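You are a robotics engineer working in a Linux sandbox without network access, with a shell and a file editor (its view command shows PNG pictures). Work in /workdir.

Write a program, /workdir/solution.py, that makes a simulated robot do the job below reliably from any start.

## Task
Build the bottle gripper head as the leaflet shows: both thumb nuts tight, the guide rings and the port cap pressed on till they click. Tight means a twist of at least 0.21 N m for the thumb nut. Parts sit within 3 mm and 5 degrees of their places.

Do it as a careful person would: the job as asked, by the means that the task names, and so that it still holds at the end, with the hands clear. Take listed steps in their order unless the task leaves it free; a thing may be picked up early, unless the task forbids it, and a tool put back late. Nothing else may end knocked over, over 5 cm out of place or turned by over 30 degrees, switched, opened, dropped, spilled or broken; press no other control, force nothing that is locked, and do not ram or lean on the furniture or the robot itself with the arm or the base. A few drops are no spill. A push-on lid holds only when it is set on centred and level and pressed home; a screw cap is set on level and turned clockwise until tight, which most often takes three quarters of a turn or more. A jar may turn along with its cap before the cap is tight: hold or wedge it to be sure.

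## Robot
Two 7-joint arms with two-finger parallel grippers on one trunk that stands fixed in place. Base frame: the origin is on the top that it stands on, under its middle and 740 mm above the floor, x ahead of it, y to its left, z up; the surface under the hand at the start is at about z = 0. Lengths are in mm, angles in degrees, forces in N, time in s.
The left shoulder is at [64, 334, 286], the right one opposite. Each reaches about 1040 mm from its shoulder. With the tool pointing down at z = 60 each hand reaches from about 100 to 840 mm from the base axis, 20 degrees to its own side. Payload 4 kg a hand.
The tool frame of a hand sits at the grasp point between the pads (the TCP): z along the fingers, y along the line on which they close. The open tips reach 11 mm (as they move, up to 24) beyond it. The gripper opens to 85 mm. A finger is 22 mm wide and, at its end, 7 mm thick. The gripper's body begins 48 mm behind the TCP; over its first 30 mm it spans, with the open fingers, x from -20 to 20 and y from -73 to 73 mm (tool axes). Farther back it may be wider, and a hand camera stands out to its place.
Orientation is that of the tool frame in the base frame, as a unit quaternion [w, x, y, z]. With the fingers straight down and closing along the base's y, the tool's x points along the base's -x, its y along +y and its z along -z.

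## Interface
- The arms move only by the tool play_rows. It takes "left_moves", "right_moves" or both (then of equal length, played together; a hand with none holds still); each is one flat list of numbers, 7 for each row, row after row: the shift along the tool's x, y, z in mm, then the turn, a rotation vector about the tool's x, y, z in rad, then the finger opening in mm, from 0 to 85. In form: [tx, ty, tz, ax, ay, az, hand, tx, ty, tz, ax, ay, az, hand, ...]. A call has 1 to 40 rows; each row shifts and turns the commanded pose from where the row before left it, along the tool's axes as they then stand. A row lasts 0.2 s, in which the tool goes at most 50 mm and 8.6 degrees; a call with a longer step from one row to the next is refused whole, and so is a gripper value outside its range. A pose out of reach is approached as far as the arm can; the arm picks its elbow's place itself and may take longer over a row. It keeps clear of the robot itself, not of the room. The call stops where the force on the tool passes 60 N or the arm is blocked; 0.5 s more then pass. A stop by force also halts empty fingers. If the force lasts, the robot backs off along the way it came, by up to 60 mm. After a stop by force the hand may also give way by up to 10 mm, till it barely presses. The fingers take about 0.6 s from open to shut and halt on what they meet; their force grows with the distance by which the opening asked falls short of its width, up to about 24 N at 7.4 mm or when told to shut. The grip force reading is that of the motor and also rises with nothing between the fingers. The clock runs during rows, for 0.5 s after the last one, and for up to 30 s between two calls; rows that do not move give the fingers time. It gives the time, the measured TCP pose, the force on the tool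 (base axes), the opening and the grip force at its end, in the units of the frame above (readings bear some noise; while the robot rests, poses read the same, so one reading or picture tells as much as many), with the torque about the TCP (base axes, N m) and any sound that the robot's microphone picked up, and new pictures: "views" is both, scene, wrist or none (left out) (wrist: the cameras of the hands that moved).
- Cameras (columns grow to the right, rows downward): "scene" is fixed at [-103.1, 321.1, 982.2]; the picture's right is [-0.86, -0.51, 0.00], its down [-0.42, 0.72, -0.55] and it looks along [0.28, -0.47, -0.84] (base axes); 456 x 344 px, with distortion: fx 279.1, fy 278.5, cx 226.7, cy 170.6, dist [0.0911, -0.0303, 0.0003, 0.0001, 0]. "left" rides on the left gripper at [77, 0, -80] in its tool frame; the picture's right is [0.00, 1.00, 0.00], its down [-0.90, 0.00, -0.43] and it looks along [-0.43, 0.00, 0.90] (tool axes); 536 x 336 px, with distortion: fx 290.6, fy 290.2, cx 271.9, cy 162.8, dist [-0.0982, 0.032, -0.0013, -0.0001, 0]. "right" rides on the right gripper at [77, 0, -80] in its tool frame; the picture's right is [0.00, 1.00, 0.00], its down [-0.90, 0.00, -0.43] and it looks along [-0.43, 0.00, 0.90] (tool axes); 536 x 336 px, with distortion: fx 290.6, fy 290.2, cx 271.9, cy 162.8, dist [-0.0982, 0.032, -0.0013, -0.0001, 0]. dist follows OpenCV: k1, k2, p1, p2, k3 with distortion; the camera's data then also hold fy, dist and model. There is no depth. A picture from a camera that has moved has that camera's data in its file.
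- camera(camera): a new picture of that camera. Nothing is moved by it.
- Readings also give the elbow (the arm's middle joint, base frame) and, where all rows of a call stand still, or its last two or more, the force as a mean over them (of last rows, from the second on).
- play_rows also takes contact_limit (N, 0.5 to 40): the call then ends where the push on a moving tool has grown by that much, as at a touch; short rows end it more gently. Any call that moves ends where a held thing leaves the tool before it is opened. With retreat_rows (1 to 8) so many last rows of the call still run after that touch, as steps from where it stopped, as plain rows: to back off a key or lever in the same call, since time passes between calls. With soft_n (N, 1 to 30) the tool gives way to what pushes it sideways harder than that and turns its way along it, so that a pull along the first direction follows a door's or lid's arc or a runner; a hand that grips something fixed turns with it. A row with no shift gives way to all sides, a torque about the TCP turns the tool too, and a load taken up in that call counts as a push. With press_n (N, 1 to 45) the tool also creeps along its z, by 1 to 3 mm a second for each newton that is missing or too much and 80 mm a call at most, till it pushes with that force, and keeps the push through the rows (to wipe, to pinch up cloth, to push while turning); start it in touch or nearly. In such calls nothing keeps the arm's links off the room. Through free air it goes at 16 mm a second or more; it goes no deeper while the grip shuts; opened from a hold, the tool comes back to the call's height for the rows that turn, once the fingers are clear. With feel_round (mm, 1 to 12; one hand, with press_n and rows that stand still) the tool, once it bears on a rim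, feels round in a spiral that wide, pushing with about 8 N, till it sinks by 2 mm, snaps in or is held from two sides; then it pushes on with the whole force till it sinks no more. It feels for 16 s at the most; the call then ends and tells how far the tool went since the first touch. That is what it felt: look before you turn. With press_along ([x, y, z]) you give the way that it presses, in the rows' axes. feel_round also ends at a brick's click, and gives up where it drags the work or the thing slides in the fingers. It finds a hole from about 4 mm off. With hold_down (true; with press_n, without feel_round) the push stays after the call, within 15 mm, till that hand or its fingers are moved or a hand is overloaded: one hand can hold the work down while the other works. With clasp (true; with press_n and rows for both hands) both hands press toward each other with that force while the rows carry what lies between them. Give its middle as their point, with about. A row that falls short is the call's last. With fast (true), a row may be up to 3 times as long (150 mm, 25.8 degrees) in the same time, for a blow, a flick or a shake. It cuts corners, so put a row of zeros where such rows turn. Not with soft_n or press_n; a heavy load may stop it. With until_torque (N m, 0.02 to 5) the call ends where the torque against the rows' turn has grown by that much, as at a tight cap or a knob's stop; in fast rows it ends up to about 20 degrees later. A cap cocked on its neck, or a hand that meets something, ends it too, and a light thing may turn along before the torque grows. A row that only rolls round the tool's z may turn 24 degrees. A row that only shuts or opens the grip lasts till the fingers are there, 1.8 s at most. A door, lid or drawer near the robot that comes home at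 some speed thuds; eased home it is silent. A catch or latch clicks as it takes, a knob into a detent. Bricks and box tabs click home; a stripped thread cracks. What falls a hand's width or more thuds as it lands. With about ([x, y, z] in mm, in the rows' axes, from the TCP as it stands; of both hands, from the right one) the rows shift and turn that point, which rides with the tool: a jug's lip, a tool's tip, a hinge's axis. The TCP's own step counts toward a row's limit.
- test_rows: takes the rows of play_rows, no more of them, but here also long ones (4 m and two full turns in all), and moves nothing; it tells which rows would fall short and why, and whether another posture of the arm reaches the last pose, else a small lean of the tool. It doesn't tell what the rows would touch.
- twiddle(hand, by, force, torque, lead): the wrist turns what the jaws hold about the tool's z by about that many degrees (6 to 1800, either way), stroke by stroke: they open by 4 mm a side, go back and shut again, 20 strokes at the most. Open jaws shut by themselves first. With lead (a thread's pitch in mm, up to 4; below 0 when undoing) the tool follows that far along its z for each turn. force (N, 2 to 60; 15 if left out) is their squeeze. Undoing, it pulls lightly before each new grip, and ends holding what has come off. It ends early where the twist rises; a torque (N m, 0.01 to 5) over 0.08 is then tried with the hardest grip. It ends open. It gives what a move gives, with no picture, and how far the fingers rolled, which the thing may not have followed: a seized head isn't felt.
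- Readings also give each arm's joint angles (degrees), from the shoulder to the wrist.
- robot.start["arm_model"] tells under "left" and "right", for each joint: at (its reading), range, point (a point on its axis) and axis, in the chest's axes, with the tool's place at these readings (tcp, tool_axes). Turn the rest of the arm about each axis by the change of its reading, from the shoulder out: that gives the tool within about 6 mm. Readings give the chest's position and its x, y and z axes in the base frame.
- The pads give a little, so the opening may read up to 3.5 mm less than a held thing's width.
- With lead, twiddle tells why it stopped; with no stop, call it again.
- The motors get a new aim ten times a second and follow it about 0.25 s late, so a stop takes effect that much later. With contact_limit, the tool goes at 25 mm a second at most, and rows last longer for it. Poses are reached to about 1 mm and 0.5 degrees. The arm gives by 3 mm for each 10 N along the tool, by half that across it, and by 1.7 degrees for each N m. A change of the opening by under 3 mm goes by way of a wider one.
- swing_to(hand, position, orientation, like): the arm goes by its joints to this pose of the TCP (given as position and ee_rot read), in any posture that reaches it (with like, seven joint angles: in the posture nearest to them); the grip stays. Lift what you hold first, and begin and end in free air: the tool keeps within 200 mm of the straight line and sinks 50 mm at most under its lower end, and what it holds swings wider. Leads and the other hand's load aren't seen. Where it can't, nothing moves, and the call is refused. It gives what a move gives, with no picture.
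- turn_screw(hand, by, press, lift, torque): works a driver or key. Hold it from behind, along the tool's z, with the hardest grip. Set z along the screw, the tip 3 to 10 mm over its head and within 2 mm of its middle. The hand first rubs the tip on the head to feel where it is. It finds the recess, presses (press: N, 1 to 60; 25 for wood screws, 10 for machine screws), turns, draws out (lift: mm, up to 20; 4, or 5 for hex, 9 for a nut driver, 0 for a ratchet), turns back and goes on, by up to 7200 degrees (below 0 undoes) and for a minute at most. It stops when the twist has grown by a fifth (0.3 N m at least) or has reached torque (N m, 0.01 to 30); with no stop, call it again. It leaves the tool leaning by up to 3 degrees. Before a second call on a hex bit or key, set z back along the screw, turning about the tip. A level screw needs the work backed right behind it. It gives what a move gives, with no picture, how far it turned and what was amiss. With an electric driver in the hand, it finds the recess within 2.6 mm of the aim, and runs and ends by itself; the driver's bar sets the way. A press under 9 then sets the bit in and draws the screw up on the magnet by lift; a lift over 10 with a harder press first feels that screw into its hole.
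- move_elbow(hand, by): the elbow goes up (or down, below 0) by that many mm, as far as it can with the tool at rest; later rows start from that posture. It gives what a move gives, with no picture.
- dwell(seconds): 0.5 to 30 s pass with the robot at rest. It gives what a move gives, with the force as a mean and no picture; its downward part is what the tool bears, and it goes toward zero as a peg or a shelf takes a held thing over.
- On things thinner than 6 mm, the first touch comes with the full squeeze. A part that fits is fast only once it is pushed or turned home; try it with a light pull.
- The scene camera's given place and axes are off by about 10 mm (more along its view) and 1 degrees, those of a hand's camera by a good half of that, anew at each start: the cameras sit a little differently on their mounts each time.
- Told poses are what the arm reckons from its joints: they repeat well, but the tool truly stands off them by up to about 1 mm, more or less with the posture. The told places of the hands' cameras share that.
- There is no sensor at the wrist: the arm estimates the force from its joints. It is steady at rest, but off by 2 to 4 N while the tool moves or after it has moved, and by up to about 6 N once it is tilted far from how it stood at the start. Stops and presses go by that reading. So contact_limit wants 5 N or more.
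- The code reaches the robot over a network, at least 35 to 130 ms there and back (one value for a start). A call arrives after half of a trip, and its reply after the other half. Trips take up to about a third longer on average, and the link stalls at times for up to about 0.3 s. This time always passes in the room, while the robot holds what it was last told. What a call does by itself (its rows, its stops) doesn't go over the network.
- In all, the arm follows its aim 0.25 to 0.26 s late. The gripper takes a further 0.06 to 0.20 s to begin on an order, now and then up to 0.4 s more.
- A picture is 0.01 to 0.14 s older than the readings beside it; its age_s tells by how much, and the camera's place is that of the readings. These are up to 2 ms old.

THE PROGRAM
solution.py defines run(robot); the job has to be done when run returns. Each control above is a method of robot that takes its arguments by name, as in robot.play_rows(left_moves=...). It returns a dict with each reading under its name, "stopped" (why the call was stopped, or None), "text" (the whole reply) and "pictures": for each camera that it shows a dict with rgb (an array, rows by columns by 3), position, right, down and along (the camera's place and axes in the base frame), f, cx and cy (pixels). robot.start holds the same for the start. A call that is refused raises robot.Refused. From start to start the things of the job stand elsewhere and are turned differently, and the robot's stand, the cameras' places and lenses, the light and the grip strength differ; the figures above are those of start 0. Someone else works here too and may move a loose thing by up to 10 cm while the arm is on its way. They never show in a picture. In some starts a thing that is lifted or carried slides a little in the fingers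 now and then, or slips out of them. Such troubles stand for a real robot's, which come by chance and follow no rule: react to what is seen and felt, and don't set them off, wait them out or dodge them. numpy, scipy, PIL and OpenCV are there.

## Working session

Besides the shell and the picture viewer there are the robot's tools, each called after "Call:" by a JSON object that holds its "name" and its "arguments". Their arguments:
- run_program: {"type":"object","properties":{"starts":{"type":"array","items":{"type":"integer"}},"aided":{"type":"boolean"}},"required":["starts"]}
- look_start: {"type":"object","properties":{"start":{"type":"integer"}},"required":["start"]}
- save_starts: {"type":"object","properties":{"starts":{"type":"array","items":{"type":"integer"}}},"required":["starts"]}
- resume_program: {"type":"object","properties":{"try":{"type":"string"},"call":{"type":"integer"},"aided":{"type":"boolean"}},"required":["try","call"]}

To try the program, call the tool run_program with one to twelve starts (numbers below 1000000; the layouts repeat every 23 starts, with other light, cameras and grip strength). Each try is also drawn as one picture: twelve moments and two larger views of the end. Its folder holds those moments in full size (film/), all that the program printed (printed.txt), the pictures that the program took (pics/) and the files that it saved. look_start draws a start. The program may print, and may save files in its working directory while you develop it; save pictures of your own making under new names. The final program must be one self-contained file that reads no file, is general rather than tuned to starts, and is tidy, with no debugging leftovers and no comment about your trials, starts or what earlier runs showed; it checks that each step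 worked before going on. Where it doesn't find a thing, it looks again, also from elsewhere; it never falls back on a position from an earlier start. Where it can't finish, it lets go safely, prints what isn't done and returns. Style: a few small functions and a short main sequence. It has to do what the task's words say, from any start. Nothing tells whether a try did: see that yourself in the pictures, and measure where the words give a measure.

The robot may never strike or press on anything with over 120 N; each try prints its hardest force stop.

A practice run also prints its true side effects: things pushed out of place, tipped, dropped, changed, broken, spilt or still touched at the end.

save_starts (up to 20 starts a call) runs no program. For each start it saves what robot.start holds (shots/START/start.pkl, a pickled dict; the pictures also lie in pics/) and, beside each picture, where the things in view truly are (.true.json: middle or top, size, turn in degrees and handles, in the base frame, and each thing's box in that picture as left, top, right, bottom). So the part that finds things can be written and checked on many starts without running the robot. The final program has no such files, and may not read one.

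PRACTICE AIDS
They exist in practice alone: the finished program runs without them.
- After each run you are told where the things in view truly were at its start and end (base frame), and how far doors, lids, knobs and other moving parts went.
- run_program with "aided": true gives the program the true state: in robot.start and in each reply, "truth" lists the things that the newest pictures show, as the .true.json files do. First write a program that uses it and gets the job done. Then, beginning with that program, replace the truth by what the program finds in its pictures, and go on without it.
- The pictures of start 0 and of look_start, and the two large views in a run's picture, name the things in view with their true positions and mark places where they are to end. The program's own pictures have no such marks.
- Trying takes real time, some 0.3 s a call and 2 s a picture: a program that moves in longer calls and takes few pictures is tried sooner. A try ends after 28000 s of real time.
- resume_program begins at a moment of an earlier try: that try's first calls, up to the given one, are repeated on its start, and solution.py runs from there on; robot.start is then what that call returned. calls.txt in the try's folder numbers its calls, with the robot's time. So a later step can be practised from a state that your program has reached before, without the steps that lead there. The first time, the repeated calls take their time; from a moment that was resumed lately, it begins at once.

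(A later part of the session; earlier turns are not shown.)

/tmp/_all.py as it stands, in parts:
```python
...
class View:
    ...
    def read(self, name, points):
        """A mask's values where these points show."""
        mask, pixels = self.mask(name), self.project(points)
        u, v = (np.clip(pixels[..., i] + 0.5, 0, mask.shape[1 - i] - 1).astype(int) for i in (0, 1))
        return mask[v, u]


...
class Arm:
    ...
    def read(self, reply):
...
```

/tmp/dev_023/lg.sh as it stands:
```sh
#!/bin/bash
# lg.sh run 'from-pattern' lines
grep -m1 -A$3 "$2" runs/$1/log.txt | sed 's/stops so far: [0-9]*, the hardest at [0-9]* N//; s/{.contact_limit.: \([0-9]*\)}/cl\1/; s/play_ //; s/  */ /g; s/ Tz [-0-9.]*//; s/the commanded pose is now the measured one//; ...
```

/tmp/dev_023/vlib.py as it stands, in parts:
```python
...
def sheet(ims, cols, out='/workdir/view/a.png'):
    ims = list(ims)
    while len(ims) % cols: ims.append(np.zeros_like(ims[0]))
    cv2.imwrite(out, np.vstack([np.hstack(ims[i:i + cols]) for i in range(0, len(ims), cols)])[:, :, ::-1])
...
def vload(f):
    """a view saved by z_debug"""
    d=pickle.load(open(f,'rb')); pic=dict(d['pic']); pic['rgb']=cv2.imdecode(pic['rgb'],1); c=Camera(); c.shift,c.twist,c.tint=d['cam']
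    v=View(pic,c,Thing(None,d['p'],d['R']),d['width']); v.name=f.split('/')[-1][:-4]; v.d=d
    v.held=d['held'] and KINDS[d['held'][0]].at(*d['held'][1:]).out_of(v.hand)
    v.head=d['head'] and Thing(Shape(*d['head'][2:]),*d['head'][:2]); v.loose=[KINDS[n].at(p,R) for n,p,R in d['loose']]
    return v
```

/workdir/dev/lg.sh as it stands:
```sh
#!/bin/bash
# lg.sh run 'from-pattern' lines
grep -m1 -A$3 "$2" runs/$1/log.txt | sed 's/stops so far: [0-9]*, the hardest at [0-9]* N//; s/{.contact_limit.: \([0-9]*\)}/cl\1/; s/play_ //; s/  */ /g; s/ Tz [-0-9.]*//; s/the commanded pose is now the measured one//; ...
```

Call:
{"name": "run_program", "arguments": {"starts": [5,6,7,8,9,11,12,14,15,16,17,18], "aided": true}}

```text
start 5: the program ran to its end; ended at 1140 s after 536 calls; force stops 0; side effects: none; picture: runs/029_start5/film.png
truly, at the start (base frame, mm): buffer ring middle [214.0, 464.0, 4.0], turned -81.0 degrees; gripper bell middle [-5.0, 426.0, 35.0], turned -56.0 degrees; rubber liner middle [323.0, -119.0, 26.0], turned 161.0 degrees; buffer ring middle [302.0, 603.0, 4.0], turned -7.0 degrees; gripper bell middle [380.0, 592.0, 35.0], turned -172.0 degrees; rubber liner middle [56.0, -193.0, 26.0], turned 42.0 degrees; buffer ring middle [188.0, 597.0, 4.0], turned 41.0 degrees; gripper bell middle [290.0, 769.0, 35.0], turned -156.0 degrees; rubber liner middle [216.0, -86.0, 26.0], turned -28.0 degrees; clamp plate middle [340.0, 380.0, 17.0], turned -90.0 degrees; guide ring middle [353.0, 99.0, 10.0], turned 8.0 degrees; guide ring middle [263.0, -238.0, 10.0], turned -170.0 degrees; guide ring middle [41.0, 183.0, 10.0], turned -49.0 degrees; thumb nut middle [297.0, 1.0, 14.0], turned 160.0 degrees; thumb nut middle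 [45.0, -106.0, 14.0], turned 38.0 degrees; port cap middle [251.0, -151.0, 12.0], turned -16.0 degrees
truly, at the end (base frame, mm): gripper bell middle [215.0, 170.0, 89.0], turned 147.0 degrees; rubber liner middle [323.0, -119.0, 26.0], turned 161.0 degrees; gripper bell middle [215.0, 250.0, 88.0], turned 148.0 degrees; rubber liner middle [56.0, -193.0, 26.0], turned 42.0 degrees; rubber liner middle [216.0, -86.0, 26.0], turned -28.0 degrees; clamp plate middle [215.0, 250.0, 70.0], turned -90.0 degrees; guide ring middle [353.0, 99.0, 10.0], turned 8.0 degrees; guide ring middle [263.0, -238.0, 10.0], turned -170.0 degrees; guide ring middle [41.0, 183.0, 10.0], turned -49.0 degrees; thumb nut middle [200.0, -2.0, 14.0], turned -96.0 degrees; port cap middle [251.0, -151.0, 12.0], turned -16.0 degrees
Trying again: the fingers did not get a buffer ring.
Trying again: a move was refused (row 1 steps farther than a row can; nothing moved).
Trying again: a thumb nut did not go on.
Trying again: a thumb nut did not go on.
Trying again: a thumb nut did not go on.
Trying again: a thumb nut did not go on.
Trying again: a thumb nut did not go on.
Trying again: a thumb nut did not go on.
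Trying again: a thumb nut did not go on.
Trying again: a thumb nut did not go on.
Trying again: a thumb nut did not go on.
Trying again: a thumb nut did not go on.
Stopped: a thumb nut could not be fitted. Not done: thumb nut, rubber liner, rubber liner, rubber liner, guide ring, guide ring, guide ring, port cap
sim 1140 s, real 1737 s, cpu 71 s, calls 535

start 6: the program ran to its end; ended at 1164 s after 546 calls; force stops 0; side effects: none; picture: runs/029_start6/film.png
truly, at the start (base frame, mm): rubber liner middle [160.0, -427.0, 26.0], turned 118.0 degrees; buffer ring middle [374.0, 185.0, 4.0], turned 0.0 degrees; gripper bell middle [331.0, 100.0, 35.0], turned 112.0 degrees; rubber liner middle [274.0, -798.0, 26.0], turned 80.0 degrees; buffer ring middle [178.0, 21.0, 4.0], turned -85.0 degrees; gripper bell middle [221.0, 93.0, 35.0], turned -88.0 degrees; rubber liner middle [430.0, -623.0, 26.0], turned 41.0 degrees; clamp plate middle [418.0, -160.0, 16.0], turned -94.0 degrees; guide ring middle [193.0, -535.0, 10.0], turned -174.0 degrees; guide ring middle [40.0, -652.0, 10.0], turned 57.0 degrees; guide ring middle [234.0, -682.0, 10.0], turned 177.0 degrees; thumb nut middle [230.0, -600.0, 14.0], turned 133.0 degrees; thumb nut middle [400.0, -493.0, 14.0], turned -19.0 degrees; port cap middle [320.0, -335.0, 12.0], turned 124.0 degrees; safety goggles middle [580.0, -850.0, 37.0], turned -75.0 degrees; dust mask middle [580.0, 220.0, 32.0], turned -96.0 degrees
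truly, at the end (base frame, mm): gripper bell middle [265.0, -217.0, 88.0], turned 73.0 degrees; rubber liner middle [264.0, -383.0, 97.0], turned 116.0 degrees; gripper bell middle [265.0, -300.0, 88.0], turned 112.0 degrees; rubber liner middle [265.0, -300.0, 97.0], turned 179.0 degrees; gripper bell middle [265.0, -383.0, 88.0], turned -116.0 degrees; rubber liner middle [265.0, -218.0, 97.0], turned 53.0 degrees; clamp plate middle [264.0, -299.0, 62.0], turned 90.0 degrees; guide ring middle [265.0, -383.0, 125.0], turned -164.0 degrees; guide ring middle [265.0, -217.0, 125.0], turned 158.0 degrees; guide ring middle [265.0, -300.0, 125.0], turned -143.0 degrees; thumb nut middle [265.0, -447.0, 79.0], turned 106.0 degrees; thumb nut middle [265.0, -153.0, 79.0], turned 93.0 degrees; port cap middle [203.0, -300.0, 47.0], turned 167.0 degrees
Trying again: a gripper bell slipped out of the fingers.
sim 1164 s, real 1717 s, cpu 129 s, calls 546

start 7: the program ran to its end; ended at 1091 s after 502 calls; force stops 0; side effects: none; picture: runs/029_start7/film.png
truly, at the start (base frame, mm): buffer ring middle [569.0, 132.0, 4.0], turned 122.0 degrees; gripper bell middle [294.0, 138.0, 35.0], turned -6.0 degrees; rubber liner middle [412.0, 150.0, 26.0], turned -58.0 degrees; buffer ring middle [722.0, 16.0, 4.0], turned 44.0 degrees; gripper bell middle [608.0, 274.0, 35.0], turned -87.0 degrees; rubber liner middle [222.0, 191.0, 26.0], turned 96.0 degrees; buffer ring middle [883.0, 22.0, 4.0], turned -140.0 degrees; gripper bell middle [757.0, 99.0, 35.0], turned 96.0 degrees; rubber liner middle [-95.0, -55.0, 26.0], turned 59.0 degrees; clamp plate middle [443.0, -102.0, 15.0], turned 179.0 degrees; guide ring middle [190.0, 83.0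, 10.0], turned 13.0 degrees; guide ring middle [306.0, 268.0, 10.0], turned 18.0 degrees; guide ring middle [123.0, 255.0, 10.0], turned -180.0 degrees; thumb nut middle [406.0, -10.0, 14.0], turned -1.0 degrees; thumb nut middle [178.0, -135.0, 14.0], turned 123.0 degrees; port cap middle [97.0, -129.0, 12.0], turned 4.0 degrees
truly, at the end (base frame, mm): gripper bell middle [400.0, 35.0, 88.0], turned -6.0 degrees; rubber liner middle [400.0, 35.0, 97.0], turned -58.0 degrees; gripper bell middle [482.0, 35.0, 88.0], turned -107.0 degrees; rubber liner middle [483.0, 36.0, 97.0], turned 98.0 degrees; gripper bell middle [317.0, 35.0, 88.0], turned 95.0 degrees; rubber liner middle [318.0, 35.0, 97.0], turned 178.0 degrees; clamp plate middle [400.0, 35.0, 62.0], turned -180.0 degrees; guide ring middle [482.0, 35.0, 125.0], turned 15.0 degrees; guide ring middle [400.0, 35.0, 125.0], turned 18.0 degrees; guide ring middle [317.0, 35.0, 125.0], turned -140.0 degrees; thumb nut middle [253.0, 35.0, 79.0], turned -47.0 degrees; thumb nut middle [547.0, 35.0, 79.0], turned 101.0 degrees; port cap middle [400.0, 97.0, 47.0], turned -55.0 degrees
Trying again: a move was refused (row 1 steps farther than a row can; nothing moved).
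Trying again: a guide ring is no longer where it was seen.
sim 1091 s, real 1576 s, cpu 107 s, calls 501

start 8: the program ran to its end; ended at 781 s after 368 calls; force stops 0; side effects: none; picture: runs/029_start8/film.png
truly, at the start (base frame, mm): gripper bell middle [272.0, -273.0, 35.0], turned -72.0 degrees; rubber liner middle [594.0, 135.0, 26.0], turned -46.0 degrees; buffer ring middle [115.0, -62.0, 4.0], turned 66.0 degrees; rubber liner middle [872.0, 53.0, 26.0], turned -174.0 degrees; buffer ring middle [82.0, 42.0, 4.0], turned 13.0 degrees; gripper bell middle [-119.0, 11.0, 35.0], turned 94.0 degrees; rubber liner middle [662.0, 13.0, 26.0], turned -61.0 degrees; clamp plate middle [255.0, 85.0, 17.0], turned -9.0 degrees; guide ring middle [441.0, -284.0, 10.0], turned -144.0 degrees; guide ring middle [731.0, 110.0, 10.0], turned -82.0 degrees; guide ring middle [824.0, -24.0, 10.0], turned 115.0 degrees; thumb nut middle [678.0, -134.0, 14.0], turned 166.0 degrees; thumb nut middle [381.0, -188.0, 14.0], turned 99.0 degrees; port cap middle [718.0, -42.0, 12.0], turned 165.0 degrees; leaflet middle [344.0, 290.0, 133.0], turned 0.0 degrees
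truly, at the end (base frame, mm): buffer ring middle [483.0, -35.0, 49.0], turned -6.0 degrees; gripper bell middle [318.0, -35.0, 88.0], turned -72.0 degrees; rubber liner middle [594.0, 135.0, 26.0], turned -46.0 degrees; gripper bell middle [400.0, -35.0, 88.0], turned -174.0 degrees; rubber liner middle [872.0, 53.0, 26.0], turned -174.0 degrees; gripper bell middle [-119.0, 11.0, 35.0], turned 94.0 degrees; rubber liner middle [662.0, 13.0, 26.0], turned -61.0 degrees; clamp plate middle [400.0, -360.0, 3.0], turned 0.0 degrees; guide ring middle [441.0, -284.0, 10.0], turned -144.0 degrees; guide ring middle [731.0, 110.0, 10.0], turned -82.0 degrees; guide ring middle [824.0, -24.0, 10.0], turned 115.0 degrees; thumb nut middle [678.0, -134.0, 14.0], turned 166.0 degrees; thumb nut middle [381.0, -188.0, 14.0], turned 99.0 degrees; port cap middle [718.0, -42.0, 12.0], turned 165.0 degrees
Trying again: a clamp plate slipped out of the fingers.
Trying again: a clamp plate slipped out of the fingers.
Stopped: no gripper bell was found within reach. Not done: gripper bell, clamp plate, thumb nut, thumb nut, rubber liner, rubber liner, rubber liner, guide ring, guide ring, guide ring, port cap
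sim 781 s, real 1111 s, cpu 123 s, calls 368

start 9: the program ran to its end; ended at 1375 s after 658 calls; force stops 0; side effects: none; picture: runs/029_start9/film.png
truly, at the start (base frame, mm): buffer ring middle [155.0, 134.0, 4.0], turned 0.0 degrees; gripper bell middle [355.0, 654.0, 35.0], turned -23.0 degrees; rubber liner middle [379.0, -50.0, 26.0], turned 30.0 degrees; gripper bell middle [113.0, 686.0, 35.0], turned -3.0 degrees; rubber liner middle [304.0, -157.0, 26.0], turned -5.0 degrees; buffer ring middle [272.0, 475.0, 4.0], turned -115.0 degrees; gripper bell middle [167.0, 455.0, 35.0], turned 67.0 degrees; rubber liner middle [425.0, -256.0, 26.0], turned 43.0 degrees; clamp plate middle [374.0, 347.0, 17.0], turned -90.0 degrees; guide ring middle [200.0, 245.0, 10.0], turned 114.0 degrees; guide ring middle [44.0, -144.0, 10.0], turned 36.0 degrees; thumb nut middle [441.0, 58.0, 14.0], turned 151.0 degrees; thumb nut middle [269.0, -59.0, 14.0], turned -152.0 degrees; port cap middle [312.0, 192.0, 12.0], turned 160.0 degrees; leaflet middle [585.0, 189.0, 133.0], turned -92.0 degrees; dust mask middle [580.0, 720.0, 32.0], turned -96.0 degrees
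truly, at the end (base frame, mm): gripper bell middle [265.0, 200.0, 88.0], turned -33.0 degrees; rubber liner middle [264.0, 282.0, 97.0], turned 27.0 degrees; gripper bell middle [265.0, 282.0, 88.0], turned -53.0 degrees; rubber liner middle [265.0, 118.0, 97.0], turned -13.0 degrees; gripper bell middle [265.0, 117.0, 88.0], turned -22.0 degrees; rubber liner middle [265.0, 200.0, 97.0], turned 81.0 degrees; clamp plate middle [265.0, 200.0, 62.0], turned 90.0 degrees; guide ring middle [202.0, 241.0, 14.0], turned 106.0 degrees; guide ring middle [265.0, 282.0, 125.0], turned 65.0 degrees; guide ring middle [399.0, 239.0, 10.0], turned -4.0 degrees; thumb nut middle [265.0, 347.0, 79.0], turned -174.0 degrees; thumb nut middle [265.0, 53.0, 79.0], turned -113.0 degrees
Trying again: the fingers did not get a buffer ring.
Trying again: a gripper bell slipped out of the fingers.
Trying again: a guide ring slipped out of the fingers.
Trying again: the fingers did not get a guide ring.
Trying again: a guide ring did not go on.
Trying again: a guide ring did not go on.
Trying again: a guide ring did not go on.
Trying again: a guide ring did not go on.
Trying again: a guide ring did not go on.
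Trying again: a guide ring is no longer where it was seen.
Trying again: a guide ring did not go on.
Trying again: the fingers did not get a guide ring.
Stopped: a guide ring could not be fitted. Not done: guide ring, port cap
sim 1374 s, real 2178 s, cpu 118 s, calls 658

start 11: the program ran to its end; ended at 1041 s after 488 calls; force stops 0; side effects: none; picture: runs/029_start11/film.png
truly, at the start (base frame, mm): buffer ring middle [121.0, 186.0, 4.0], turned -5.0 degrees; rubber liner middle [132.0, 14.0, 26.0], turned -140.0 degrees; gripper bell middle [298.0, 414.0, 35.0], turned 19.0 degrees; rubber liner middle [322.0, -524.0, 26.0], turned 75.0 degrees; buffer ring middle [287.0, 327.0, 4.0], turned 148.0 degrees; gripper bell middle [156.0, 293.0, 35.0], turned -151.0 degrees; rubber liner middle [389.0, -421.0, 26.0], turned -34.0 degrees; clamp plate middle [308.0, 20.0, 12.0], turned -97.0 degrees; guide ring middle [320.0, -236.0, 10.0], turned -155.0 degrees; guide ring middle [67.0, -125.0, 10.0], turned 83.0 degrees; guide ring middle [145.0, -528.0, 10.0], turned 91.0 degrees; thumb nut middle [225.0, -336.0, 14.0], turned 141.0 degrees; thumb nut middle [404.0, -282.0, 14.0], turned 89.0 degrees; port cap middle [173.0, -302.0, 12.0], turned 149.0 degrees; leaflet middle [524.0, -15.0, 133.0], turned -88.0 degrees; safety goggles middle [530.0, -600.0, 37.0], turned -75.0 degrees
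truly, at the end (base frame, mm): gripper bell middle [215.0, 32.0, 88.0], turned 60.0 degrees; gripper bell middle [214.0, -50.0, 88.0], turned 0.0 degrees; buffer ring middle [215.0, 32.0, 49.0], turned 137.0 degrees; gripper bell middle [215.0, -133.0, 88.0], turned -92.0 degrees; rubber liner middle [215.0, -133.0, 97.0], turned -24.0 degrees; clamp plate middle [215.0, -50.0, 62.0], turned -90.0 degrees; guide ring middle [214.0, -50.0, 125.0], turned -154.0 degrees; guide ring middle [215.0, -133.0, 125.0], turned 175.0 degrees; thumb nut middle [215.0, -197.0, 79.0], turned 83.0 degrees; thumb nut middle [215.0, 97.0, 79.0], turned 81.0 degrees; port cap middle [153.0, -50.0, 48.0], turned 14.0 degrees
Trying again: the fingers did not get a buffer ring.
Trying again: a clamp plate slipped out of the fingers.
Trying again: a guide ring slipped out of the fingers.
sim 1041 s, real 1497 s, cpu 83 s, calls 488

start 12: the program ran to its end; ended at 1059 s after 481 calls; force stops 0; side effects: none; picture: runs/029_start12/film.png
truly, at the start (base frame, mm): buffer ring middle [296.0, 214.0, 4.0], turned 27.0 degrees; rubber liner middle [9.0, -450.0, 26.0], turned -84.0 degrees; buffer ring middle [146.0, 35.0, 4.0], turned -13.0 degrees; gripper bell middle [184.0, 301.0, 35.0], turned 88.0 degrees; rubber liner middle [52.0, -234.0, 26.0], turned 156.0 degrees; buffer ring middle [432.0, 271.0, 4.0], turned -123.0 degrees; gripper bell middle [167.0, 410.0, 35.0], turned 65.0 degrees; rubber liner middle [450.0, -431.0, 26.0], turned -8.0 degrees; clamp plate middle [429.0, 1.0, 12.0], turned -94.0 degrees; guide ring middle [177.0, -431.0, 10.0], turned 124.0 degrees; guide ring middle [377.0, -351.0, 10.0], turned 21.0 degrees; guide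 ring middle [309.0, -469.0, 10.0], turned -9.0 degrees; thumb nut middle [435.0, -261.0, 14.0], turned -81.0 degrees; thumb nut middle [511.0, -432.0, 14.0], turned -150.0 degrees; port cap middle [172.0, -291.0, 12.0], turned -159.0 degrees; leaflet middle [592.0, -31.0, 133.0], turned -92.0 degrees
truly, at the end (base frame, mm): gripper bell middle [265.0, -100.0, 88.0], turned -30.0 degrees; rubber liner middle [9.0, -450.0, 26.0], turned -84.0 degrees; gripper bell middle [265.0, -18.0, 88.0], turned 90.0 degrees; rubber liner middle [52.0, -234.0, 26.0], turned 156.0 degrees; gripper bell middle [266.0, -183.0, 88.0], turned 13.0 degrees; rubber liner middle [450.0, -431.0, 26.0], turned -8.0 degrees; clamp plate middle [266.0, -100.0, 71.0], turned -89.0 degrees; guide ring middle [177.0, -431.0, 10.0], turned 124.0 degrees; guide ring middle [377.0, -351.0, 10.0], turned 21.0 degrees; guide ring middle [309.0, -469.0, 10.0], turned -9.0 degrees; thumb nut middle [359.0, -160.0, 14.0], turned -114.0 degrees; port cap middle [172.0, -291.0, 12.0], turned -159.0 degrees
Trying again: the fingers did not get a gripper bell.
Trying again: a thumb nut did not go on.
Trying again: a thumb nut did not go on.
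Trying again: a thumb nut did not go on.
Trying again: a thumb nut did not go on.
Trying again: a thumb nut did not go on.
Trying again: a thumb nut did not go on.
Trying again: a thumb nut did not go on.
Trying again: a thumb nut did not go on.
Trying again: a thumb nut did not go on.
Trying again: a thumb nut did not go on.
Stopped: a thumb nut could not be fitted. Not done: thumb nut, rubber liner, rubber liner, rubber liner, guide ring, guide ring, guide ring, port cap
sim 1059 s, real 1692 s, cpu 88 s, calls 481

start 14: the program ran to its end; ended at 1011 s after 496 calls; force stops 0; side effects: none; picture: runs/029_start14/film.png
truly, at the start (base frame, mm): buffer ring middle [95.0, 57.0, 4.0], turned -152.0 degrees; gripper bell middle [259.0, 81.0, 35.0], turned -92.0 degrees; buffer ring middle [320.0, -5.0, 4.0], turned -84.0 degrees; gripper bell middle [139.0, -20.0, 35.0], turned 21.0 degrees; rubber liner middle [216.0, -359.0, 26.0], turned 1.0 degrees; buffer ring middle [180.0, 135.0, 4.0], turned -148.0 degrees; gripper bell middle [59.0, 190.0, 35.0], turned 118.0 degrees; rubber liner middle [233.0, -643.0, 26.0], turned 102.0 degrees; clamp plate middle [426.0, -47.0, 15.0], turned -98.0 degrees; guide ring middle [135.0, -456.0, 10.0], turned -66.0 degrees; guide ring middle [262.0, -455.0, 10.0], turned -49.0 degrees; guide ring middle [151.0, -578.0, 10.0], turned 72.0 degrees; thumb nut middle [451.0, -438.0, 14.0], turned 98.0 degrees; thumb nut middle [435.0, -495.0, 14.0], turned -19.0 degrees; port cap middle [259.0, -525.0, 12.0], turned -172.0 degrees; leaflet middle [600.0, -248.0, 133.0], turned -92.0 degrees
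truly, at the end (base frame, mm): gripper bell middle [265.0, -200.0, 88.0], turned -102.0 degrees; rubber liner middle [264.0, -117.0, 97.0], turned -157.0 degrees; gripper bell middle [265.0, -117.0, 88.0], turned 21.0 degrees; rubber liner middle [266.0, -282.0, 97.0], turned -20.0 degrees; gripper bell middle [265.0, -282.0, 88.0], turned 147.0 degrees; rubber liner middle [265.0, -200.0, 97.0], turned -177.0 degrees; clamp plate middle [264.0, -199.0, 62.0], turned 90.0 degrees; guide ring middle [265.0, -282.0, 125.0], turned -26.0 degrees; guide ring middle [265.0, -117.0, 125.0], turned 22.0 degrees; guide ring middle [265.0, -200.0, 125.0], turned 152.0 degrees; thumb nut middle [265.0, -347.0, 79.0], turned 76.0 degrees; thumb nut middle [265.0, -53.0, 79.0], turned 99.0 degrees; port cap middle [203.0, -200.0, 47.0], turned -12.0 degrees
sim 1011 s, real 1461 s, cpu 78 s, calls 496

start 15: the program ran to its end; ended at 916 s after 351 calls; force stops 0; side effects: none; picture: runs/029_start15/film.png
truly, at the start (base frame, mm): buffer ring middle [413.0, 226.0, 4.0], turned 171.0 degrees; gripper bell middle [109.0, -91.0, 35.0], turned -55.0 degrees; rubber liner middle [452.0, -589.0, 26.0], turned 19.0 degrees; buffer ring middle [309.0, 36.0, 4.0], turned 12.0 degrees; gripper bell middle [262.0, 116.0, 35.0], turned -165.0 degrees; rubber liner middle [213.0, -455.0, 26.0], turned 37.0 degrees; buffer ring middle [56.0, 229.0, 4.0], turned -135.0 degrees; gripper bell middle [113.0, 91.0, 35.0], turned -2.0 degrees; rubber liner middle [420.0, -414.0, 26.0], turned -97.0 degrees; clamp plate middle [371.0, -117.0, 16.0], turned -97.0 degrees; guide ring middle [226.0, -534.0, 10.0], turned -174.0 degrees; guide ring middle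 [292.0, -445.0, 10.0], turned 167.0 degrees; thumb nut middle [399.0, -355.0, 14.0], turned -31.0 degrees; thumb nut middle [171.0, -280.0, 14.0], turned 168.0 degrees; port cap middle [189.0, -386.0, 12.0], turned 41.0 degrees; leaflet middle [579.0, -200.0, 133.0], turned -90.0 degrees
truly, at the end (base frame, mm): gripper bell middle [265.0, -200.0, 88.0], turned -90.0 degrees; rubber liner middle [452.0, -589.0, 26.0], turned 19.0 degrees; gripper bell middle [265.0, -117.0, 88.0], turned -166.0 degrees; rubber liner middle [213.0, -455.0, 26.0], turned 37.0 degrees; gripper bell middle [265.0, -283.0, 88.0], turned -1.0 degrees; rubber liner middle [420.0, -414.0, 26.0], turned -97.0 degrees; clamp plate middle [264.0, -200.0, 118.0], turned -90.0 degrees; guide ring middle [226.0, -534.0, 10.0], turned -174.0 degrees; guide ring middle [93.0, -443.0, 10.0], turned -78.0 degrees; guide ring middle [292.0, -445.0, 10.0], turned 167.0 degrees; thumb nut middle [399.0, -355.0, 14.0], turned -31.0 degrees; thumb nut middle [171.0, -280.0, 14.0], turned 168.0 degrees; port cap middle [189.0, -386.0, 12.0], turned 41.0 degrees
Trying again: the fingers did not get a gripper bell.
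Trying again: a clamp plate slipped out of the fingers.
Trying again: a clamp plate slipped out of the fingers.
Trying again: a gripper bell cannot be gripped where it is.
Trying again: a gripper bell cannot be gripped where it is.
Trying again: a gripper bell cannot be gripped where it is.
Trying again: a gripper bell cannot be gripped where it is.
Trying again: a clamp plate cannot be gripped where it is.
Trying again: a clamp plate cannot be gripped where it is.
Trying again: a clamp plate cannot be gripped where it is.
Trying again: a clamp plate cannot be gripped where it is.
Stopped: a clamp plate could not be fitted. Not done: clamp plate, thumb nut, thumb nut, rubber liner, rubber liner, rubber liner, guide ring, guide ring, guide ring, port cap
sim 916 s, real 1351 s, cpu 244 s, calls 351

start 16: the program ran to its end; ended at 1099 s after 496 calls; force stops 0; side effects: none; picture: runs/029_start16/film.png
truly, at the start (base frame, mm): buffer ring middle [505.0, -29.0, 4.0], turned -125.0 degrees; gripper bell middle [411.0, 85.0, 35.0], turned -178.0 degrees; rubber liner middle [333.0, -646.0, 26.0], turned 127.0 degrees; buffer ring middle [165.0, -37.0, 4.0], turned -165.0 degrees; gripper bell middle [277.0, 34.0, 35.0], turned -94.0 degrees; rubber liner middle [217.0, -759.0, 26.0], turned -24.0 degrees; gripper bell middle [188.0, 210.0, 35.0], turned -130.0 degrees; rubber liner middle [490.0, -668.0, 26.0], turned -172.0 degrees; clamp plate middle [385.0, -166.0, 17.0], turned -88.0 degrees; guide ring middle [64.0, -434.0, 10.0], turned 83.0 degrees; guide ring middle [321.0, -514.0, 10.0], turned -150.0 degrees; guide ring middle [100.0, -701.0, 10.0], turned 79.0 degrees; thumb nut middle [167.0, -687.0, 14.0], turned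 -75.0 degrees; port cap middle [405.0, -597.0, 12.0], turned 108.0 degrees; leaflet middle [560.0, -321.0, 133.0], turned -97.0 degrees; dust mask middle [580.0, 220.0, 32.0], turned -96.0 degrees
truly, at the end (base frame, mm): gripper bell middle [264.0, -300.0, 88.0], turned 84.0 degrees; rubber liner middle [265.0, -382.0, 97.0], turned 124.0 degrees; gripper bell middle [264.0, -218.0, 88.0], turned -83.0 degrees; rubber liner middle [264.0, -300.0, 97.0], turned 89.0 degrees; gripper bell middle [265.0, -383.0, 88.0], turned -170.0 degrees; rubber liner middle [264.0, -218.0, 97.0], turned -164.0 degrees; clamp plate middle [264.0, -300.0, 62.0], turned -90.0 degrees; guide ring middle [265.0, -383.0, 125.0], turned 132.0 degrees; guide ring middle [264.0, -300.0, 125.0], turned -130.0 degrees; guide ring middle [264.0, -218.0, 125.0], turned 159.0 degrees; thumb nut middle [265.0, -447.0, 79.0], turned -149.0 degrees; thumb nut middle [265.0, -153.0, 79.0], turned 125.0 degrees; port cap middle [203.0, -300.0, 47.0], turned 119.0 degrees; miniature bottle middle [220.0, 913.0, 69.0], turned -90.0 degrees
Trying again: the fingers did not get a gripper bell.
Trying again: a thumb nut is no longer where it was seen.
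sim 1099 s, real 1655 s, cpu 159 s, calls 496

start 17: the program ran to its end; ended at 983 s after 472 calls; force stops 0; side effects: none; picture: runs/029_start17/film.png
truly, at the start (base frame, mm): buffer ring middle [233.0, 518.0, 4.0], turned -46.0 degrees; gripper bell middle [252.0, 319.0, 35.0], turned 60.0 degrees; rubber liner middle [424.0, -224.0, 26.0], turned -39.0 degrees; buffer ring middle [458.0, 489.0, 4.0], turned -106.0 degrees; gripper bell middle [150.0, 425.0, 35.0], turned -150.0 degrees; rubber liner middle [381.0, -158.0, 26.0], turned 84.0 degrees; buffer ring middle [186.0, 245.0, 4.0], turned 7.0 degrees; gripper bell middle [163.0, 154.0, 35.0], turned -53.0 degrees; rubber liner middle [216.0, -66.0, 26.0], turned -45.0 degrees; clamp plate middle [386.0, 120.0, 17.0], turned -93.0 degrees; guide ring middle [106.0, -205.0, 10.0], turned -104.0 degrees; guide ring middle [264.0, -478.0, 10.0], turned -16.0 degrees; thumb nut middle [332.0, -250.0, 14.0], turned -132.0 degrees; thumb nut middle [109.0, -72.0, 14.0], turned -153.0 degrees; port cap middle [354.0, -331.0, 12.0], turned 123.0 degrees; leaflet middle [573.0, 67.0, 133.0], turned -96.0 degrees
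truly, at the end (base frame, mm): gripper bell middle [265.0, -1.0, 88.0], turned 60.0 degrees; rubber liner middle [265.0, 82.0, 97.0], turned -37.0 degrees; gripper bell middle [265.0, -83.0, 88.0], turned 130.0 degrees; rubber liner middle [265.0, 0.0, 97.0], turned 84.0 degrees; gripper bell middle [265.0, 82.0, 88.0], turned -54.0 degrees; rubber liner middle [266.0, -82.0, 97.0], turned -33.0 degrees; clamp plate middle [266.0, -1.0, 62.0], turned -90.0 degrees; guide ring middle [265.0, -1.0, 125.0], turned -92.0 degrees; guide ring middle [265.0, 82.0, 125.0], turned -164.0 degrees; guide ring middle [265.0, -83.0, 125.0], turned 54.0 degrees; thumb nut middle [265.0, 147.0, 79.0], turned -150.0 degrees; thumb nut middle [265.0, -147.0, 79.0], turned -169.0 degrees; port cap middle [203.0, 0.0, 47.0], turned 93.0 degrees
Trying again: a rubber liner did not go on.
Trying again: a rubber liner is no longer where it was seen.
sim 983 s, real 1432 s, cpu 74 s, calls 472

start 18: the program ran to its end; ended at 1020 s after 495 calls; force stops 0; side effects: none; picture: runs/029_start18/film.png
truly, at the start (base frame, mm): buffer ring middle [154.0, 276.0, 4.0], turned -5.0 degrees; gripper bell middle [260.0, 610.0, 35.0], turned 22.0 degrees; rubber liner middle [359.0, 107.0, 26.0], turned -54.0 degrees; buffer ring middle [331.0, 263.0, 4.0], turned 2.0 degrees; gripper bell middle [406.0, 593.0, 35.0], turned 167.0 degrees; rubber liner middle [401.0, -289.0, 26.0], turned -14.0 degrees; buffer ring middle [327.0, 428.0, 4.0], turned 62.0 degrees; gripper bell middle [113.0, 654.0, 35.0], turned 178.0 degrees; rubber liner middle [235.0, -164.0, 26.0], turned -35.0 degrees; clamp plate middle [390.0, 330.0, 17.0], turned -90.0 degrees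; guide ring middle [152.0, 147.0, 10.0], turned 86.0 degrees; guide ring middle [378.0, -53.0, 10.0], turned 133.0 degrees; guide ring middle [115.0, -218.0, 10.0], turned -120.0 degrees; thumb nut middle [402.0, 31.0, 14.0], turned 174.0 degrees; thumb nut middle [142.0, 55.0, 14.0], turned 13.0 degrees; port cap middle [381.0, -210.0, 12.0], turned 68.0 degrees
truly, at the end (base frame, mm): gripper bell middle [265.0, 200.0, 88.0], turned -79.0 degrees; rubber liner middle [265.0, 282.0, 97.0], turned -56.0 degrees; gripper bell middle [265.0, 282.0, 88.0], turned 167.0 degrees; rubber liner middle [264.0, 200.0, 97.0], turned 23.0 degrees; gripper bell middle [265.0, 118.0, 88.0], turned 74.0 degrees; rubber liner middle [266.0, 118.0, 97.0], turned -38.0 degrees; clamp plate middle [265.0, 199.0, 62.0], turned -90.0 degrees; guide ring middle [265.0, 282.0, 125.0], turned 78.0 degrees; guide ring middle [265.0, 200.0, 125.0], turned 132.0 degrees; guide ring middle [265.0, 118.0, 125.0], turned 178.0 degrees; thumb nut middle [265.0, 347.0, 79.0], turned -171.0 degrees; thumb nut middle [265.0, 53.0, 79.0], turned 28.0 degrees; port cap middle [203.0, 200.0, 47.0], turned 108.0 degrees
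Trying again: a gripper bell is no longer where it was seen.
sim 1020 s, real 1537 s, cpu 85 s, calls 495
```

```bash
cd /workdir; dev/lg.sh 029_start5 "MOUNT (clamp" 36 230; echo; dev/lg.sh 029_start12 "MOUNT (clamp" 36 230
```

```text
 274.6 MOUNT (clamp plate, [ 0. 0. 59.5])
 274.6 plan -> (<clamp plate [340.1 379.8 13.1] [89.9 0. -0.2]>, right, <clamp plate [40.5 0. 26.7] [180. 7. 180.]>, None) cpu 1.6
 274.6 PICK (<clamp plate [340.1 379.8 13.1] [89.9 0. -0.2]>, right, <clamp plate [40.5 0. 26.7] [180. 7. 180.]>)
 277.9 #148 r 3 [ 60.9 -690. 400.1] [90. 0.2 0. ] w 67.9 F [ 1.1 -0.3 -1.7] j3 2 f0 
 283.2 #149 l 20 [ 64.7 691. 399. ] [-90.3 0.2 -0.1] w 54.7 F [-0.4 -0.2 -0.9] j3 49 f0 
 284.0 #150 l 1 [ 60.6 689.7 400.1] [-90. -0.2 0. ] w 54.7 F [-0.2 -0.2 -0.3] j3 50 f0 
 292.0 #151 r 36 [341.1 336.9 104.4] [-90.3 -6.8 0.1] w 67.9 F [ 0.1 -0.1 -0.8] j3 -43 f0 
 292.0 picture v038 #152 pick
 292.0 fit in confirm <clamp plate [340.1 379.8 13.1] [89.9 0. -0.2]> moved [-1.2 -0.2 0.4] [ 0.1 0.2 -0.1] share 0.83
 294.1 #153 r 1 cl10 [340.9 334.7 70.2] [-90.3 -7.1 -0. ] w 67.9 F [ 0.5 -1.4 -1.2] j3 -42 f0 
 296.2 #154 r 1 cl8 [339.8 335.4 33.4] [-89.7 -6.6 0. ] w 67.9 F [ 1.3 1.2 -1.3] j3 -41 f0 
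 297.7 #155 r 3 [340.1 335.4 33.8] [-89.8 -6.8 0. ] w 58.1 F [ 0.3 0.8 -0.5] j3 -41 f36 
 299.1 #156 r 3 [339.8 335.6 104.3] [-90.2 -6.4 -0.1] w 58.1 F [-0.3 0.3 -2.3] j3 -43 f37 
 299.1 INSERT (right, [ 0. 0. 59.5])
 300.9 #157 r 6 [304.9 206.6 198.8] [-89.7 -7.2 -0.2] w 58.1 F [ 0.5 0.5 -1.2] j3 -49 f37 
 300.9 picture v039 #158 insert
 300.9 fit in check_grip <clamp plate [304.6 249.9 178.7] [90. -0.2 0.1]> moved [0.3 0.3 0.7] [-0.5 0.1 -0.2] share 0.73
 300.9 fit in measure_head <thing [214.5 250.1 0. ] [-90. 0. 0.]> moved [ 0.8 -0.5 0. ] [ 0. 0. -0.] share 0.76
 302.4 #159 r 3 [214.3 205.8 173.2] [-89.8 -7. 0. ] w 58.1 F [-0.3 0.4 -4.3] j3 -48 f37 
 303.1 #160 r 1 [214.5 207.3 146.3] [-89.8 -7. -0.1] w 58.1 F [-0.9 1.9 -2.7] j3 -47 f37 
 303.9 #161 r 1 [214.4 205.8 148.2] [-89.8 -7.3 0. ] w 58.1 F [ 0.8 1.2 -3.4] j3 -47 f37 
 308.1 #162 r 16 cl8 [214.2 204.9 90.8] [-89.7 -7.1 -0.1] w 58.1 F [-0.3 1.5 -1.5] j3 -43 f38 STOP 
 309.9 #163 r 3 [214.3 204.9 90.8] [-89.7 -7.1 -0.1] w 68.4 F [ 0.7 1.4 -0.5] j3 -43 f0 
 311.1 #164 r 3 [214.3 205.3 161.4] [-89.7 -7.2 -0.1] w 68.4 F [-0.2 1.7 -1.6] j3 -47 f0 
 311.1 INSPECT (clamp plate, [ 0. 0. 59.5])
 311.1 picture v040 #165 inspect
 311.1 fit in inspect <clamp plate [214. 249.3 59.5] [-90.1 0. 0. ]> moved [ 0.2 -0.4 1.5] share 0.24
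 311.1 MOUNT (thumb nut, [-147. 0. 65.5])
 311.1 plan -> (<thumb nut [296.8 0.7 0. ]>, right, <thumb nut [-8.9 0. 39.3] [180. 14. 180.]>, None) cpu 1.3
 311.1 PICK (<thumb nut [296.8 0.7 0. ]>, right, <thumb nut [-8.9 0. 39.3] [180. 14. 180.]>)
 314.3 #166 r 3 [214. 205.3 160.6] [-89.7 -7.1 -0.1] w 38.4 F [-0.4 0.1 -1.1] j3 -47 f0 
 316.7 #167 r 9 [295.4 -0.4 111.1] [-130.2 -13.9 -0.1] w 38.4 F [1.1 1.3 0.4] j3 -30 f0 
 316.7 picture v041 #168 pick
 316.7 fit in confirm <thumb nut [296.8 0.7 0. ]> moved [-0.3 -0.3 0. ] share 0.81
 319.1 #169 r 1 cl10 [296.3 0.3 74.2] [-130.1 -13.9 0. ] w 38.4 F [ 0.4 0.5 -0.5] j3 -22 f0 
 321.0 #170 r 1 cl8 [296.9 -0.5 40.6] [-130. -13.9 0. ] w 38.4 F [ 0.5 0.8 -1.5] j3 -10 f0 
 322.6 #171 r 3 [296.7 -0.5 41. ] [-130.1 -13.9 0.1] w 27.6 F [ 1.5 2. -0.4] j3 -10 f37 

 297.5 MOUNT (clamp plate, [ 0. 0. 59.5])
 297.5 plan -> (<clamp plate [428.4 1.4 9.9] [86.4 0.7 15.7]>, left, <clamp plate [ 0. 0. 12.6] [180. 0. 180.]>, <clamp plate [480. 280. 0.]>) cpu 7.0
 297.5 PICK (<clamp plate [428.4 1.4 9.9] [86.4 0.7 15.7]>, left, <clamp plate [ 0. 0. 12.6] [180. 0. 180.]>)
 306.1 #150 l 3 [ 272.2 -183.9 190.1] [170. 22.4 0.2] w 67.9 F [-1.9 0.5 0.6] j3 -12 f0 
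 309.7 #151 l 15 [429.3 0.7 92.2] [86.1 -0.9 0.1] w 67.9 F [0.8 0.6 1.7] j3 -25 f0 
 309.7 picture v038 #152 pick
 309.7 fit in confirm <clamp plate [428.4 1.4 9.9] [86.4 0.7 15.7]> moved [-0.2 0.3 -0.5] [-0.1 0.3 -0.1] share 0.88
 312.9 #153 l 1 cl10 [427.5 1.4 58.4] [86.1 -0.9 0.1] w 67.9 F [-0.2 0.8 0.9] j3 -24 f0 
 314.9 #154 l 1 cl8 [427.9 1.8 21.1] [86.6 -0.9 0.1] w 67.9 F [-0.4 0.1 2. ] j3 -22 f0 
 316.3 #155 l 3 [428. 1.8 21.5] [86.6 -0.9 0.1] w 57.3 F [-0.3 -0.5 1.8] j3 -22 f35 
 317.4 #156 l 3 [427.6 1.5 93.9] [86.6 -0.9 0.1] w 57.3 F [ 0.2 0.6 -1.5] j3 -25 f35 
 317.4 SET_DOWN (left, (<clamp plate [480. 280. 0.]>))
 322.8 #157 l 22 [481.6 279.5 90.2] [179.5 -0.1 0.3] w 57.3 F [ 0.2 -0.5 -1.5] j3 -6 f34 
 323.5 #158 l 1 [479.5 280.1 93.2] [-179.4 0.3 -0. ] w 57.3 F [ 0.3 -1.1 -1.1] j3 -6 f34 
 326.6 #159 l 2 cl10 [479.7 279.7 30.1] [-179.5 0.3 -0. ] w 57.3 F [ 0.4 -0.3 -0.4] j3 -4 f35 
 328.2 #160 l 6 cl6 [479.8 280.1 20.7] [-179.9 -0.2 0.3] w 57.3 F [-0.7 -0.9 -0.9] j3 -4 f35 STOP 
 329.6 #161 l 3 [479.8 280.1 20.6] [-179.9 -0.2 0.3] w 67.1 F [-0.7 -0.4 1.5] j3 -4 f0 
 330.8 #162 l 3 [480. 280.2 90.9] [-179.9 -0.3 0.3] w 67.1 F [-0.6 0.9 0.7] j3 -6 f0 
 330.8 plan -> (<clamp plate [480. 280. 0.]>, left, <clamp plate [ 0. 0. 21.] [180. 0. 180.]>, None) cpu 0.2
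 330.8 PICK (<clamp plate [480. 280. 0.]>, left, <clamp plate [ 0. 0. 21.] [180. 0. 180.]>)
 332.1 #163 l 3 [479.9 280.1 90. ] [-179.9 -0.2 0.3] w 68.2 F [-0.5 1.3 1. ] j3 -6 f0 
 334.3 #164 l 7 [479.7 280.5 91.3] [-179.9 -0. -0.1] w 68.2 F [-0.3 -1.1 1. ] j3 -5 f0 
 334.3 picture v039 #165 pick
 334.3 fit in confirm <clamp plate [480. 280. 0.]> moved [ 0.8 -0.7 -0.5] [ 0.2 -0.3 0. ] share 0.93
 336.4 #166 l 1 cl10 [480.5 279. 56.6] [-179.9 -0. -0.1] w 68.2 F [-0.7 1. 1.6] j3 -5 f0 
 338.4 #167 l 1 cl8 [481.2 278.9 20.7] [-179.9 -0.3 0.1] w 68.2 F [ 0. -0.1 1.5] j3 -4 f0 
 340.0 #168 l 3 [481.3 279. 20.7] [-179.9 -0.5 0.1] w 58.1 F [-0.3 -0.5 3. ] j3 -4 f35 
 341.2 #169 l 3 [480.8 279.6 92.5] [179.5 -0.5 0.1] w 58.1 F [-0.1 0.2 -1.8] j3 -5 f35 
 341.2 INSERT (left, [ 0. 0. 59.5])
 346.2 #170 l 21 [ 355.3 -101.5 194. ] [90.3 0.3 0.3] w 58.1 F [-0.6 1.3 -0.5] j3 -30 f35 
 347.0 #171 l 1 [ 354.8 -100.1 198.9] [90.4 0. 0.3] w 58.1 F [-1. -0.1 -1.3] j3 -30 f34 
 347.0 picture v040 #172 insert
 347.0 fit in check_grip <clamp plate [354.7 -99.4 179.3] [-89.7 0.1 -0. ]> moved [-1.1 -0.1 -2. ] [ 0.1 0.7 -0. ] share 0.82
 347.0 fit in measure_head <thing [264.4 -99.8 0. ] [-89.9 0. 0. ]> moved [-0.5 1. 0. ] [0. 0. 0.1] share 0.65
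 348.5 #173 l 3 [ 265.9 -100.9 174.6] [90. -1.1 0.3] w 58.1 F [-0.3 -0.2 -1.2] j3 -30 f35 
 349.2 #174 l 1 [ 264.9 -100.9 148.3] [90.4 -1.1 0.4] w 58.1 F [-0.1 0.6 -0.7] j3 -29 f35 
 350.0 #175 l 1 [ 265.3 -100.1 148.8] [90.4 -0.4 0.6] w 58.1 F [ 0.1 0.2 -0.8] j3 -29 f35 
```

```bash
cd /workdir && dev/lg.sh 029_start12 "#175" 50 230 | cut -c1-200; cat > /tmp/a.py <<'EOF'
exec(open('dev/vlib.py').read())
ims=[]
for r,ns in (('029_start5',(40,42)),('029_start12',(41,43))):
    for n in ns:
        v=vload(f'runs/{r}/v{n:03d}.pkl'); print(r,n,v.d['tag'],[ {k:o[k] for k in o if k not in('box',)} for o in v.d['truth'] if 'plate' in o['name']])
        ims.append(cv2.resize((255*(v.rgb/255.)**.7).astype(np.uint8),None,fx=1.6,fy=1.6,interpolation=cv2.INTER_CUBIC))
sheet(ims,2)
EOF
python3 /tmp/a.py
```

```text
 350.0 #175 l 1 [ 265.3 -100.1 148.8] [90.4 -0.4 0.6] w 58.1 F [ 0.1 0.2 -0.8] j3 -29 f35 
 353.9 #176 l 15 cl8 [ 266.1 -100.9 92.2] [90.2 -1.4 0.4] w 58.1 F [-1.5 0.7 -1.1] j3 -27 f35 STOP 
 355.2 #177 l 3 [ 266.8 -101.4 92.2] [90.2 -1.2 0.4] w 68.2 F [-0.5 0.5 1.1] j3 -27 f0 
 356.6 #178 l 3 [ 266.9 -101. 162.1] [90.2 -1.3 0.5] w 68.2 F [-0.9 -0.2 0.8] j3 -30 f0 
 356.6 INSPECT (clamp plate, [ 0. 0. 59.5])
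 356.6 picture v041 #179 inspect
 356.6 fit in inspect <clamp plate [265.4 -99.3 59.5] [-89.8 0. 0. ]> moved [-0.2 -0. 1.3] share 0.34
 356.6 MOUNT (thumb nut, [-147. 0. 65.5])
 356.6 plan -> (<thumb nut [ 435.5 -260.4 0. ]>, left, <thumb nut [ 0. 0. 38.4] [180. 0. 180.]>, None) cpu 1.2
 356.6 PICK (<thumb nut [ 435.5 -260.4 0. ]>, left, <thumb nut [ 0. 0. 38.4] [180. 0. 180.]>)
 359.5 #180 l 3 [ 266.8 -101.1 161.8] [90.2 -1.2 0.4] w 38.2 F [-1. -0.3 1.1] j3 -30 f0 
 361.8 #181 l 8 [ 435.5 -260.7 108.6] [90.2 0.2 0.1] w 38.2 F [0.3 1.1 1.5] j3 -24 f0 
 361.8 picture v042 #182 pick
 361.8 fit in confirm <thumb nut [ 435.5 -260.4 0. ]> moved [-0.8 -0.3 0. ] share 0.68
 364.2 #183 l 1 cl10 [ 435. -260. 73.2] [90.2 0.2 -0. ] w 38.2 F [-0.2 0.8 1.3] j3 -23 f0 
 366.1 #184 l 1 cl8 [ 435.2 -261.2 38.8] [89.7 -0.2 -0.4] w 38.2 F [-0.8 0.8 -0.1] j3 -23 f0 
 367.5 #185 l 3 [ 435.2 -261.3 39. ] [89.7 -0.2 -0.4] w 27.7 F [-1.2 0.8 -0.1] j3 -23 f35 
 368.8 #186 l 3 [ 433.8 -260.8 107.3] [90.2 -0.2 0.2] w 27.7 F [ 0.1 -0.6 -0.5] j3 -23 f35 
 368.8 INSERT (left, [-147. 0. 65.5])
 371.8 #187 l 11 [265.5 48.1 173.2] [90.2 0.2 -0.5] w 27.7 F [-1.1 -1.3 0.8] j3 -32 f35 
 371.8 picture v043 #188 insert
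 371.8 fit in check_grip <thumb nut [265.8 49. 134.2] [ 0.5 -0.1 0.4]> moved [-0.1 -0.6 0. ] [-1.2 -0. 0. ] share 0.81
 371.8 fit in measure_head <thing [265.4 -99.3 0. ] [-89.8 0. 0. ]> moved [-0.3 0.3 0. ] share 0.56
 372.9 #189 l 1 [264.9 46.5 145.7] [89.7 -0.3 -0.2] w 27.7 F [-0.2 -0.3 1. ] j3 -31 f35 
 373.6 #190 l 1 [264.6 47.5 120.3] [89.7 -0.6 -0.6] w 27.7 F [-0.6 -0.6 -0.2] j3 -29 f35 
 374.4 #191 l 1 [265.5 47. 120.5] [90.2 0.2 -0.5] w 27.7 F [0. 0.1 0.3] j3 -29 f35 
 375.8 #192 l 3 cl8 [264.7 47.1 112.2] [90.2 -0.4 -0.2] w 27.3 F [-0.1 0.7 1.5] j3 -28 f35 STOP 
 377.2 #193 l 3 [264.7 47.1 112.1] [90.2 -0.3 -0.2] w 37.4 F [-0.2 0.8 1.3] j3 -28 f0 
 378.4 #194 l 3 [263.7 47. 182.2] [90.2 -0.5 -0.3] w 37.4 F [ 0.4 -0.6 0.9] j3 -33 f0 
 378.4 INSPECT (thumb nut, [-147. 0. 73.5])
 378.4 picture v044 #195 inspect
 378.4 fit in inspect <thumb nut [265.1 48. 73.5] [-89.8 0. 0. ]> moved [-0.1 -0.1 -1.7] share 0.83
 378.4 TIGHTEN ([-147. 0. 65.5])
 379.8 #196 l 3 [263.8 47. 181.7] [90.2 -0.4 -0.2] w 40.6 F [ 0.5 -0.7 0.8] j3 -33 f0 
 386.1 #197 l 26 [265.7 48.1 182.3] [-88.2 0. 0.3] w 40.6 F [-1.2 1. 1.2] j3 2 f0 
 386.1 picture v045 #198 tighten
 386.1 fit in tighten <thumb nut [265.1 48. 73.5]> moved [ 0.1 -0.3 0. ] share 0.59
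 389.5 #199 l 2 cl8 [264.9 48.1 111.3] [-88.1 -0.2 -0.2] w 40.6 F [ 0.8 -0.1 1.9] j3 2 f0 
 390.9 #200 l 3 [264.8 48.1 111.5] [-88.1 -0.2 -0.2] w 27.7 F [0.3 0.7 1.9] j3 2 f34 
 396.5 #201 l 25 [264.4 46. 110.9] [71.8 -0.3 -0.1] w 27.3 F [ 1.2 -3.8 1.6] j3 -53 f35 
 398.0 #202 l 3 [264.9 48.3 112.1] [71.9 -0. 0.2] w 40.6 F [0.3 0.5 1.4] j3 -53 f0 
 403.8 #203 l 26 [264.9 47. 111.2] [-87.9 0.1 0.2] w 40.6 F [-0.3 0.8 0.3] j3 2 f0 
 404.6 #204 l 1 cl8 [265.5 48. 110.9] [-88.1 -0.3 -0.3] w 40.6 F [-0.1 1. 0.6] j3 2 f0 
 406.1 #205 l 3 [265.1 47.6 111. ] [-88.1 -0.2 -0.3] w 27.7 F [-1. 1.2 1.1] j3 2 f35 
 411.7 #206 l 25 [264.8 46.1 110.1] [71.6 -0.3 0.1] w 27.7 F [-1.6 -3.8 0.9] j3 -53 f35 
 413.1 #207 l 3 [265.5 47.9 111.2] [72.2 0. 0.3] w 40.2 F [-1.2 -1.2 0.8] j3 -53 f0 
 418.8 #208 l 26 [265.1 47.4 110.3] [-88.1 0.1 -0.1] w 40.2 F [-1.8 0.9 0.3] j3 4 f0 
 419.6 #209 l 1 cl8 [265.1 47.4 110.2] [-88.2 0.1 -0.1] w 40.2 F [-1.7 1.1 0.3] j3 4 f0 
 421.0 #210 l 3 [264.9 47.4 110.3] [-88.2 0.1 -0.1] w 28.1 F [-2.3 0.9 0.6] j3 4 f34 
 426.6 #211 l 25 [264.6 46.5 109.5] [71.8 -0.2 -0.1] w 28.1 F [-1.2 -2.2 0.7] j3 -52 f34 
 428.0 #212 l 3 [265.1 47.4 110.6] [71.8 -0.2 -0.1] w 40.2 F [-0.4 0.3 0.7] j3 -52 f0 
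029_start5 40 inspect [{'name': 'clamp plate', 'centre': [214.0, 250.0, 71.0], 'size': [330.0, 58.0, 6.0], 'yaw': -90.0, 'tilt': 4, 'foot_top_z': [58.0, 84.0]}]
029_start5 42 insert [{'name': 'clamp plate', 'centre': [214.0, 250.0, 71.0], 'size': [330.0, 58.0, 6.0], 'yaw': -90.0, 'tilt': 4, 'foot_top_z': [58.0, 84.0]}]
029_start12 41 inspect [{'name': 'clamp plate', 'centre': [266.0, -101.0, 75.0], 'size': [330.0, 58.0, 6.0], 'yaw': -90.0, 'tilt': 2, 'foot_top_z': [66.0, 83.0]}]
029_start12 43 insert [{'name': 'clamp plate', 'centre': [266.0, -101.0, 75.0], 'size': [330.0, 58.0, 6.0], 'yaw': -90.0, 'tilt': 2, 'foot_top_z': [66.0, 83.0]}]
```

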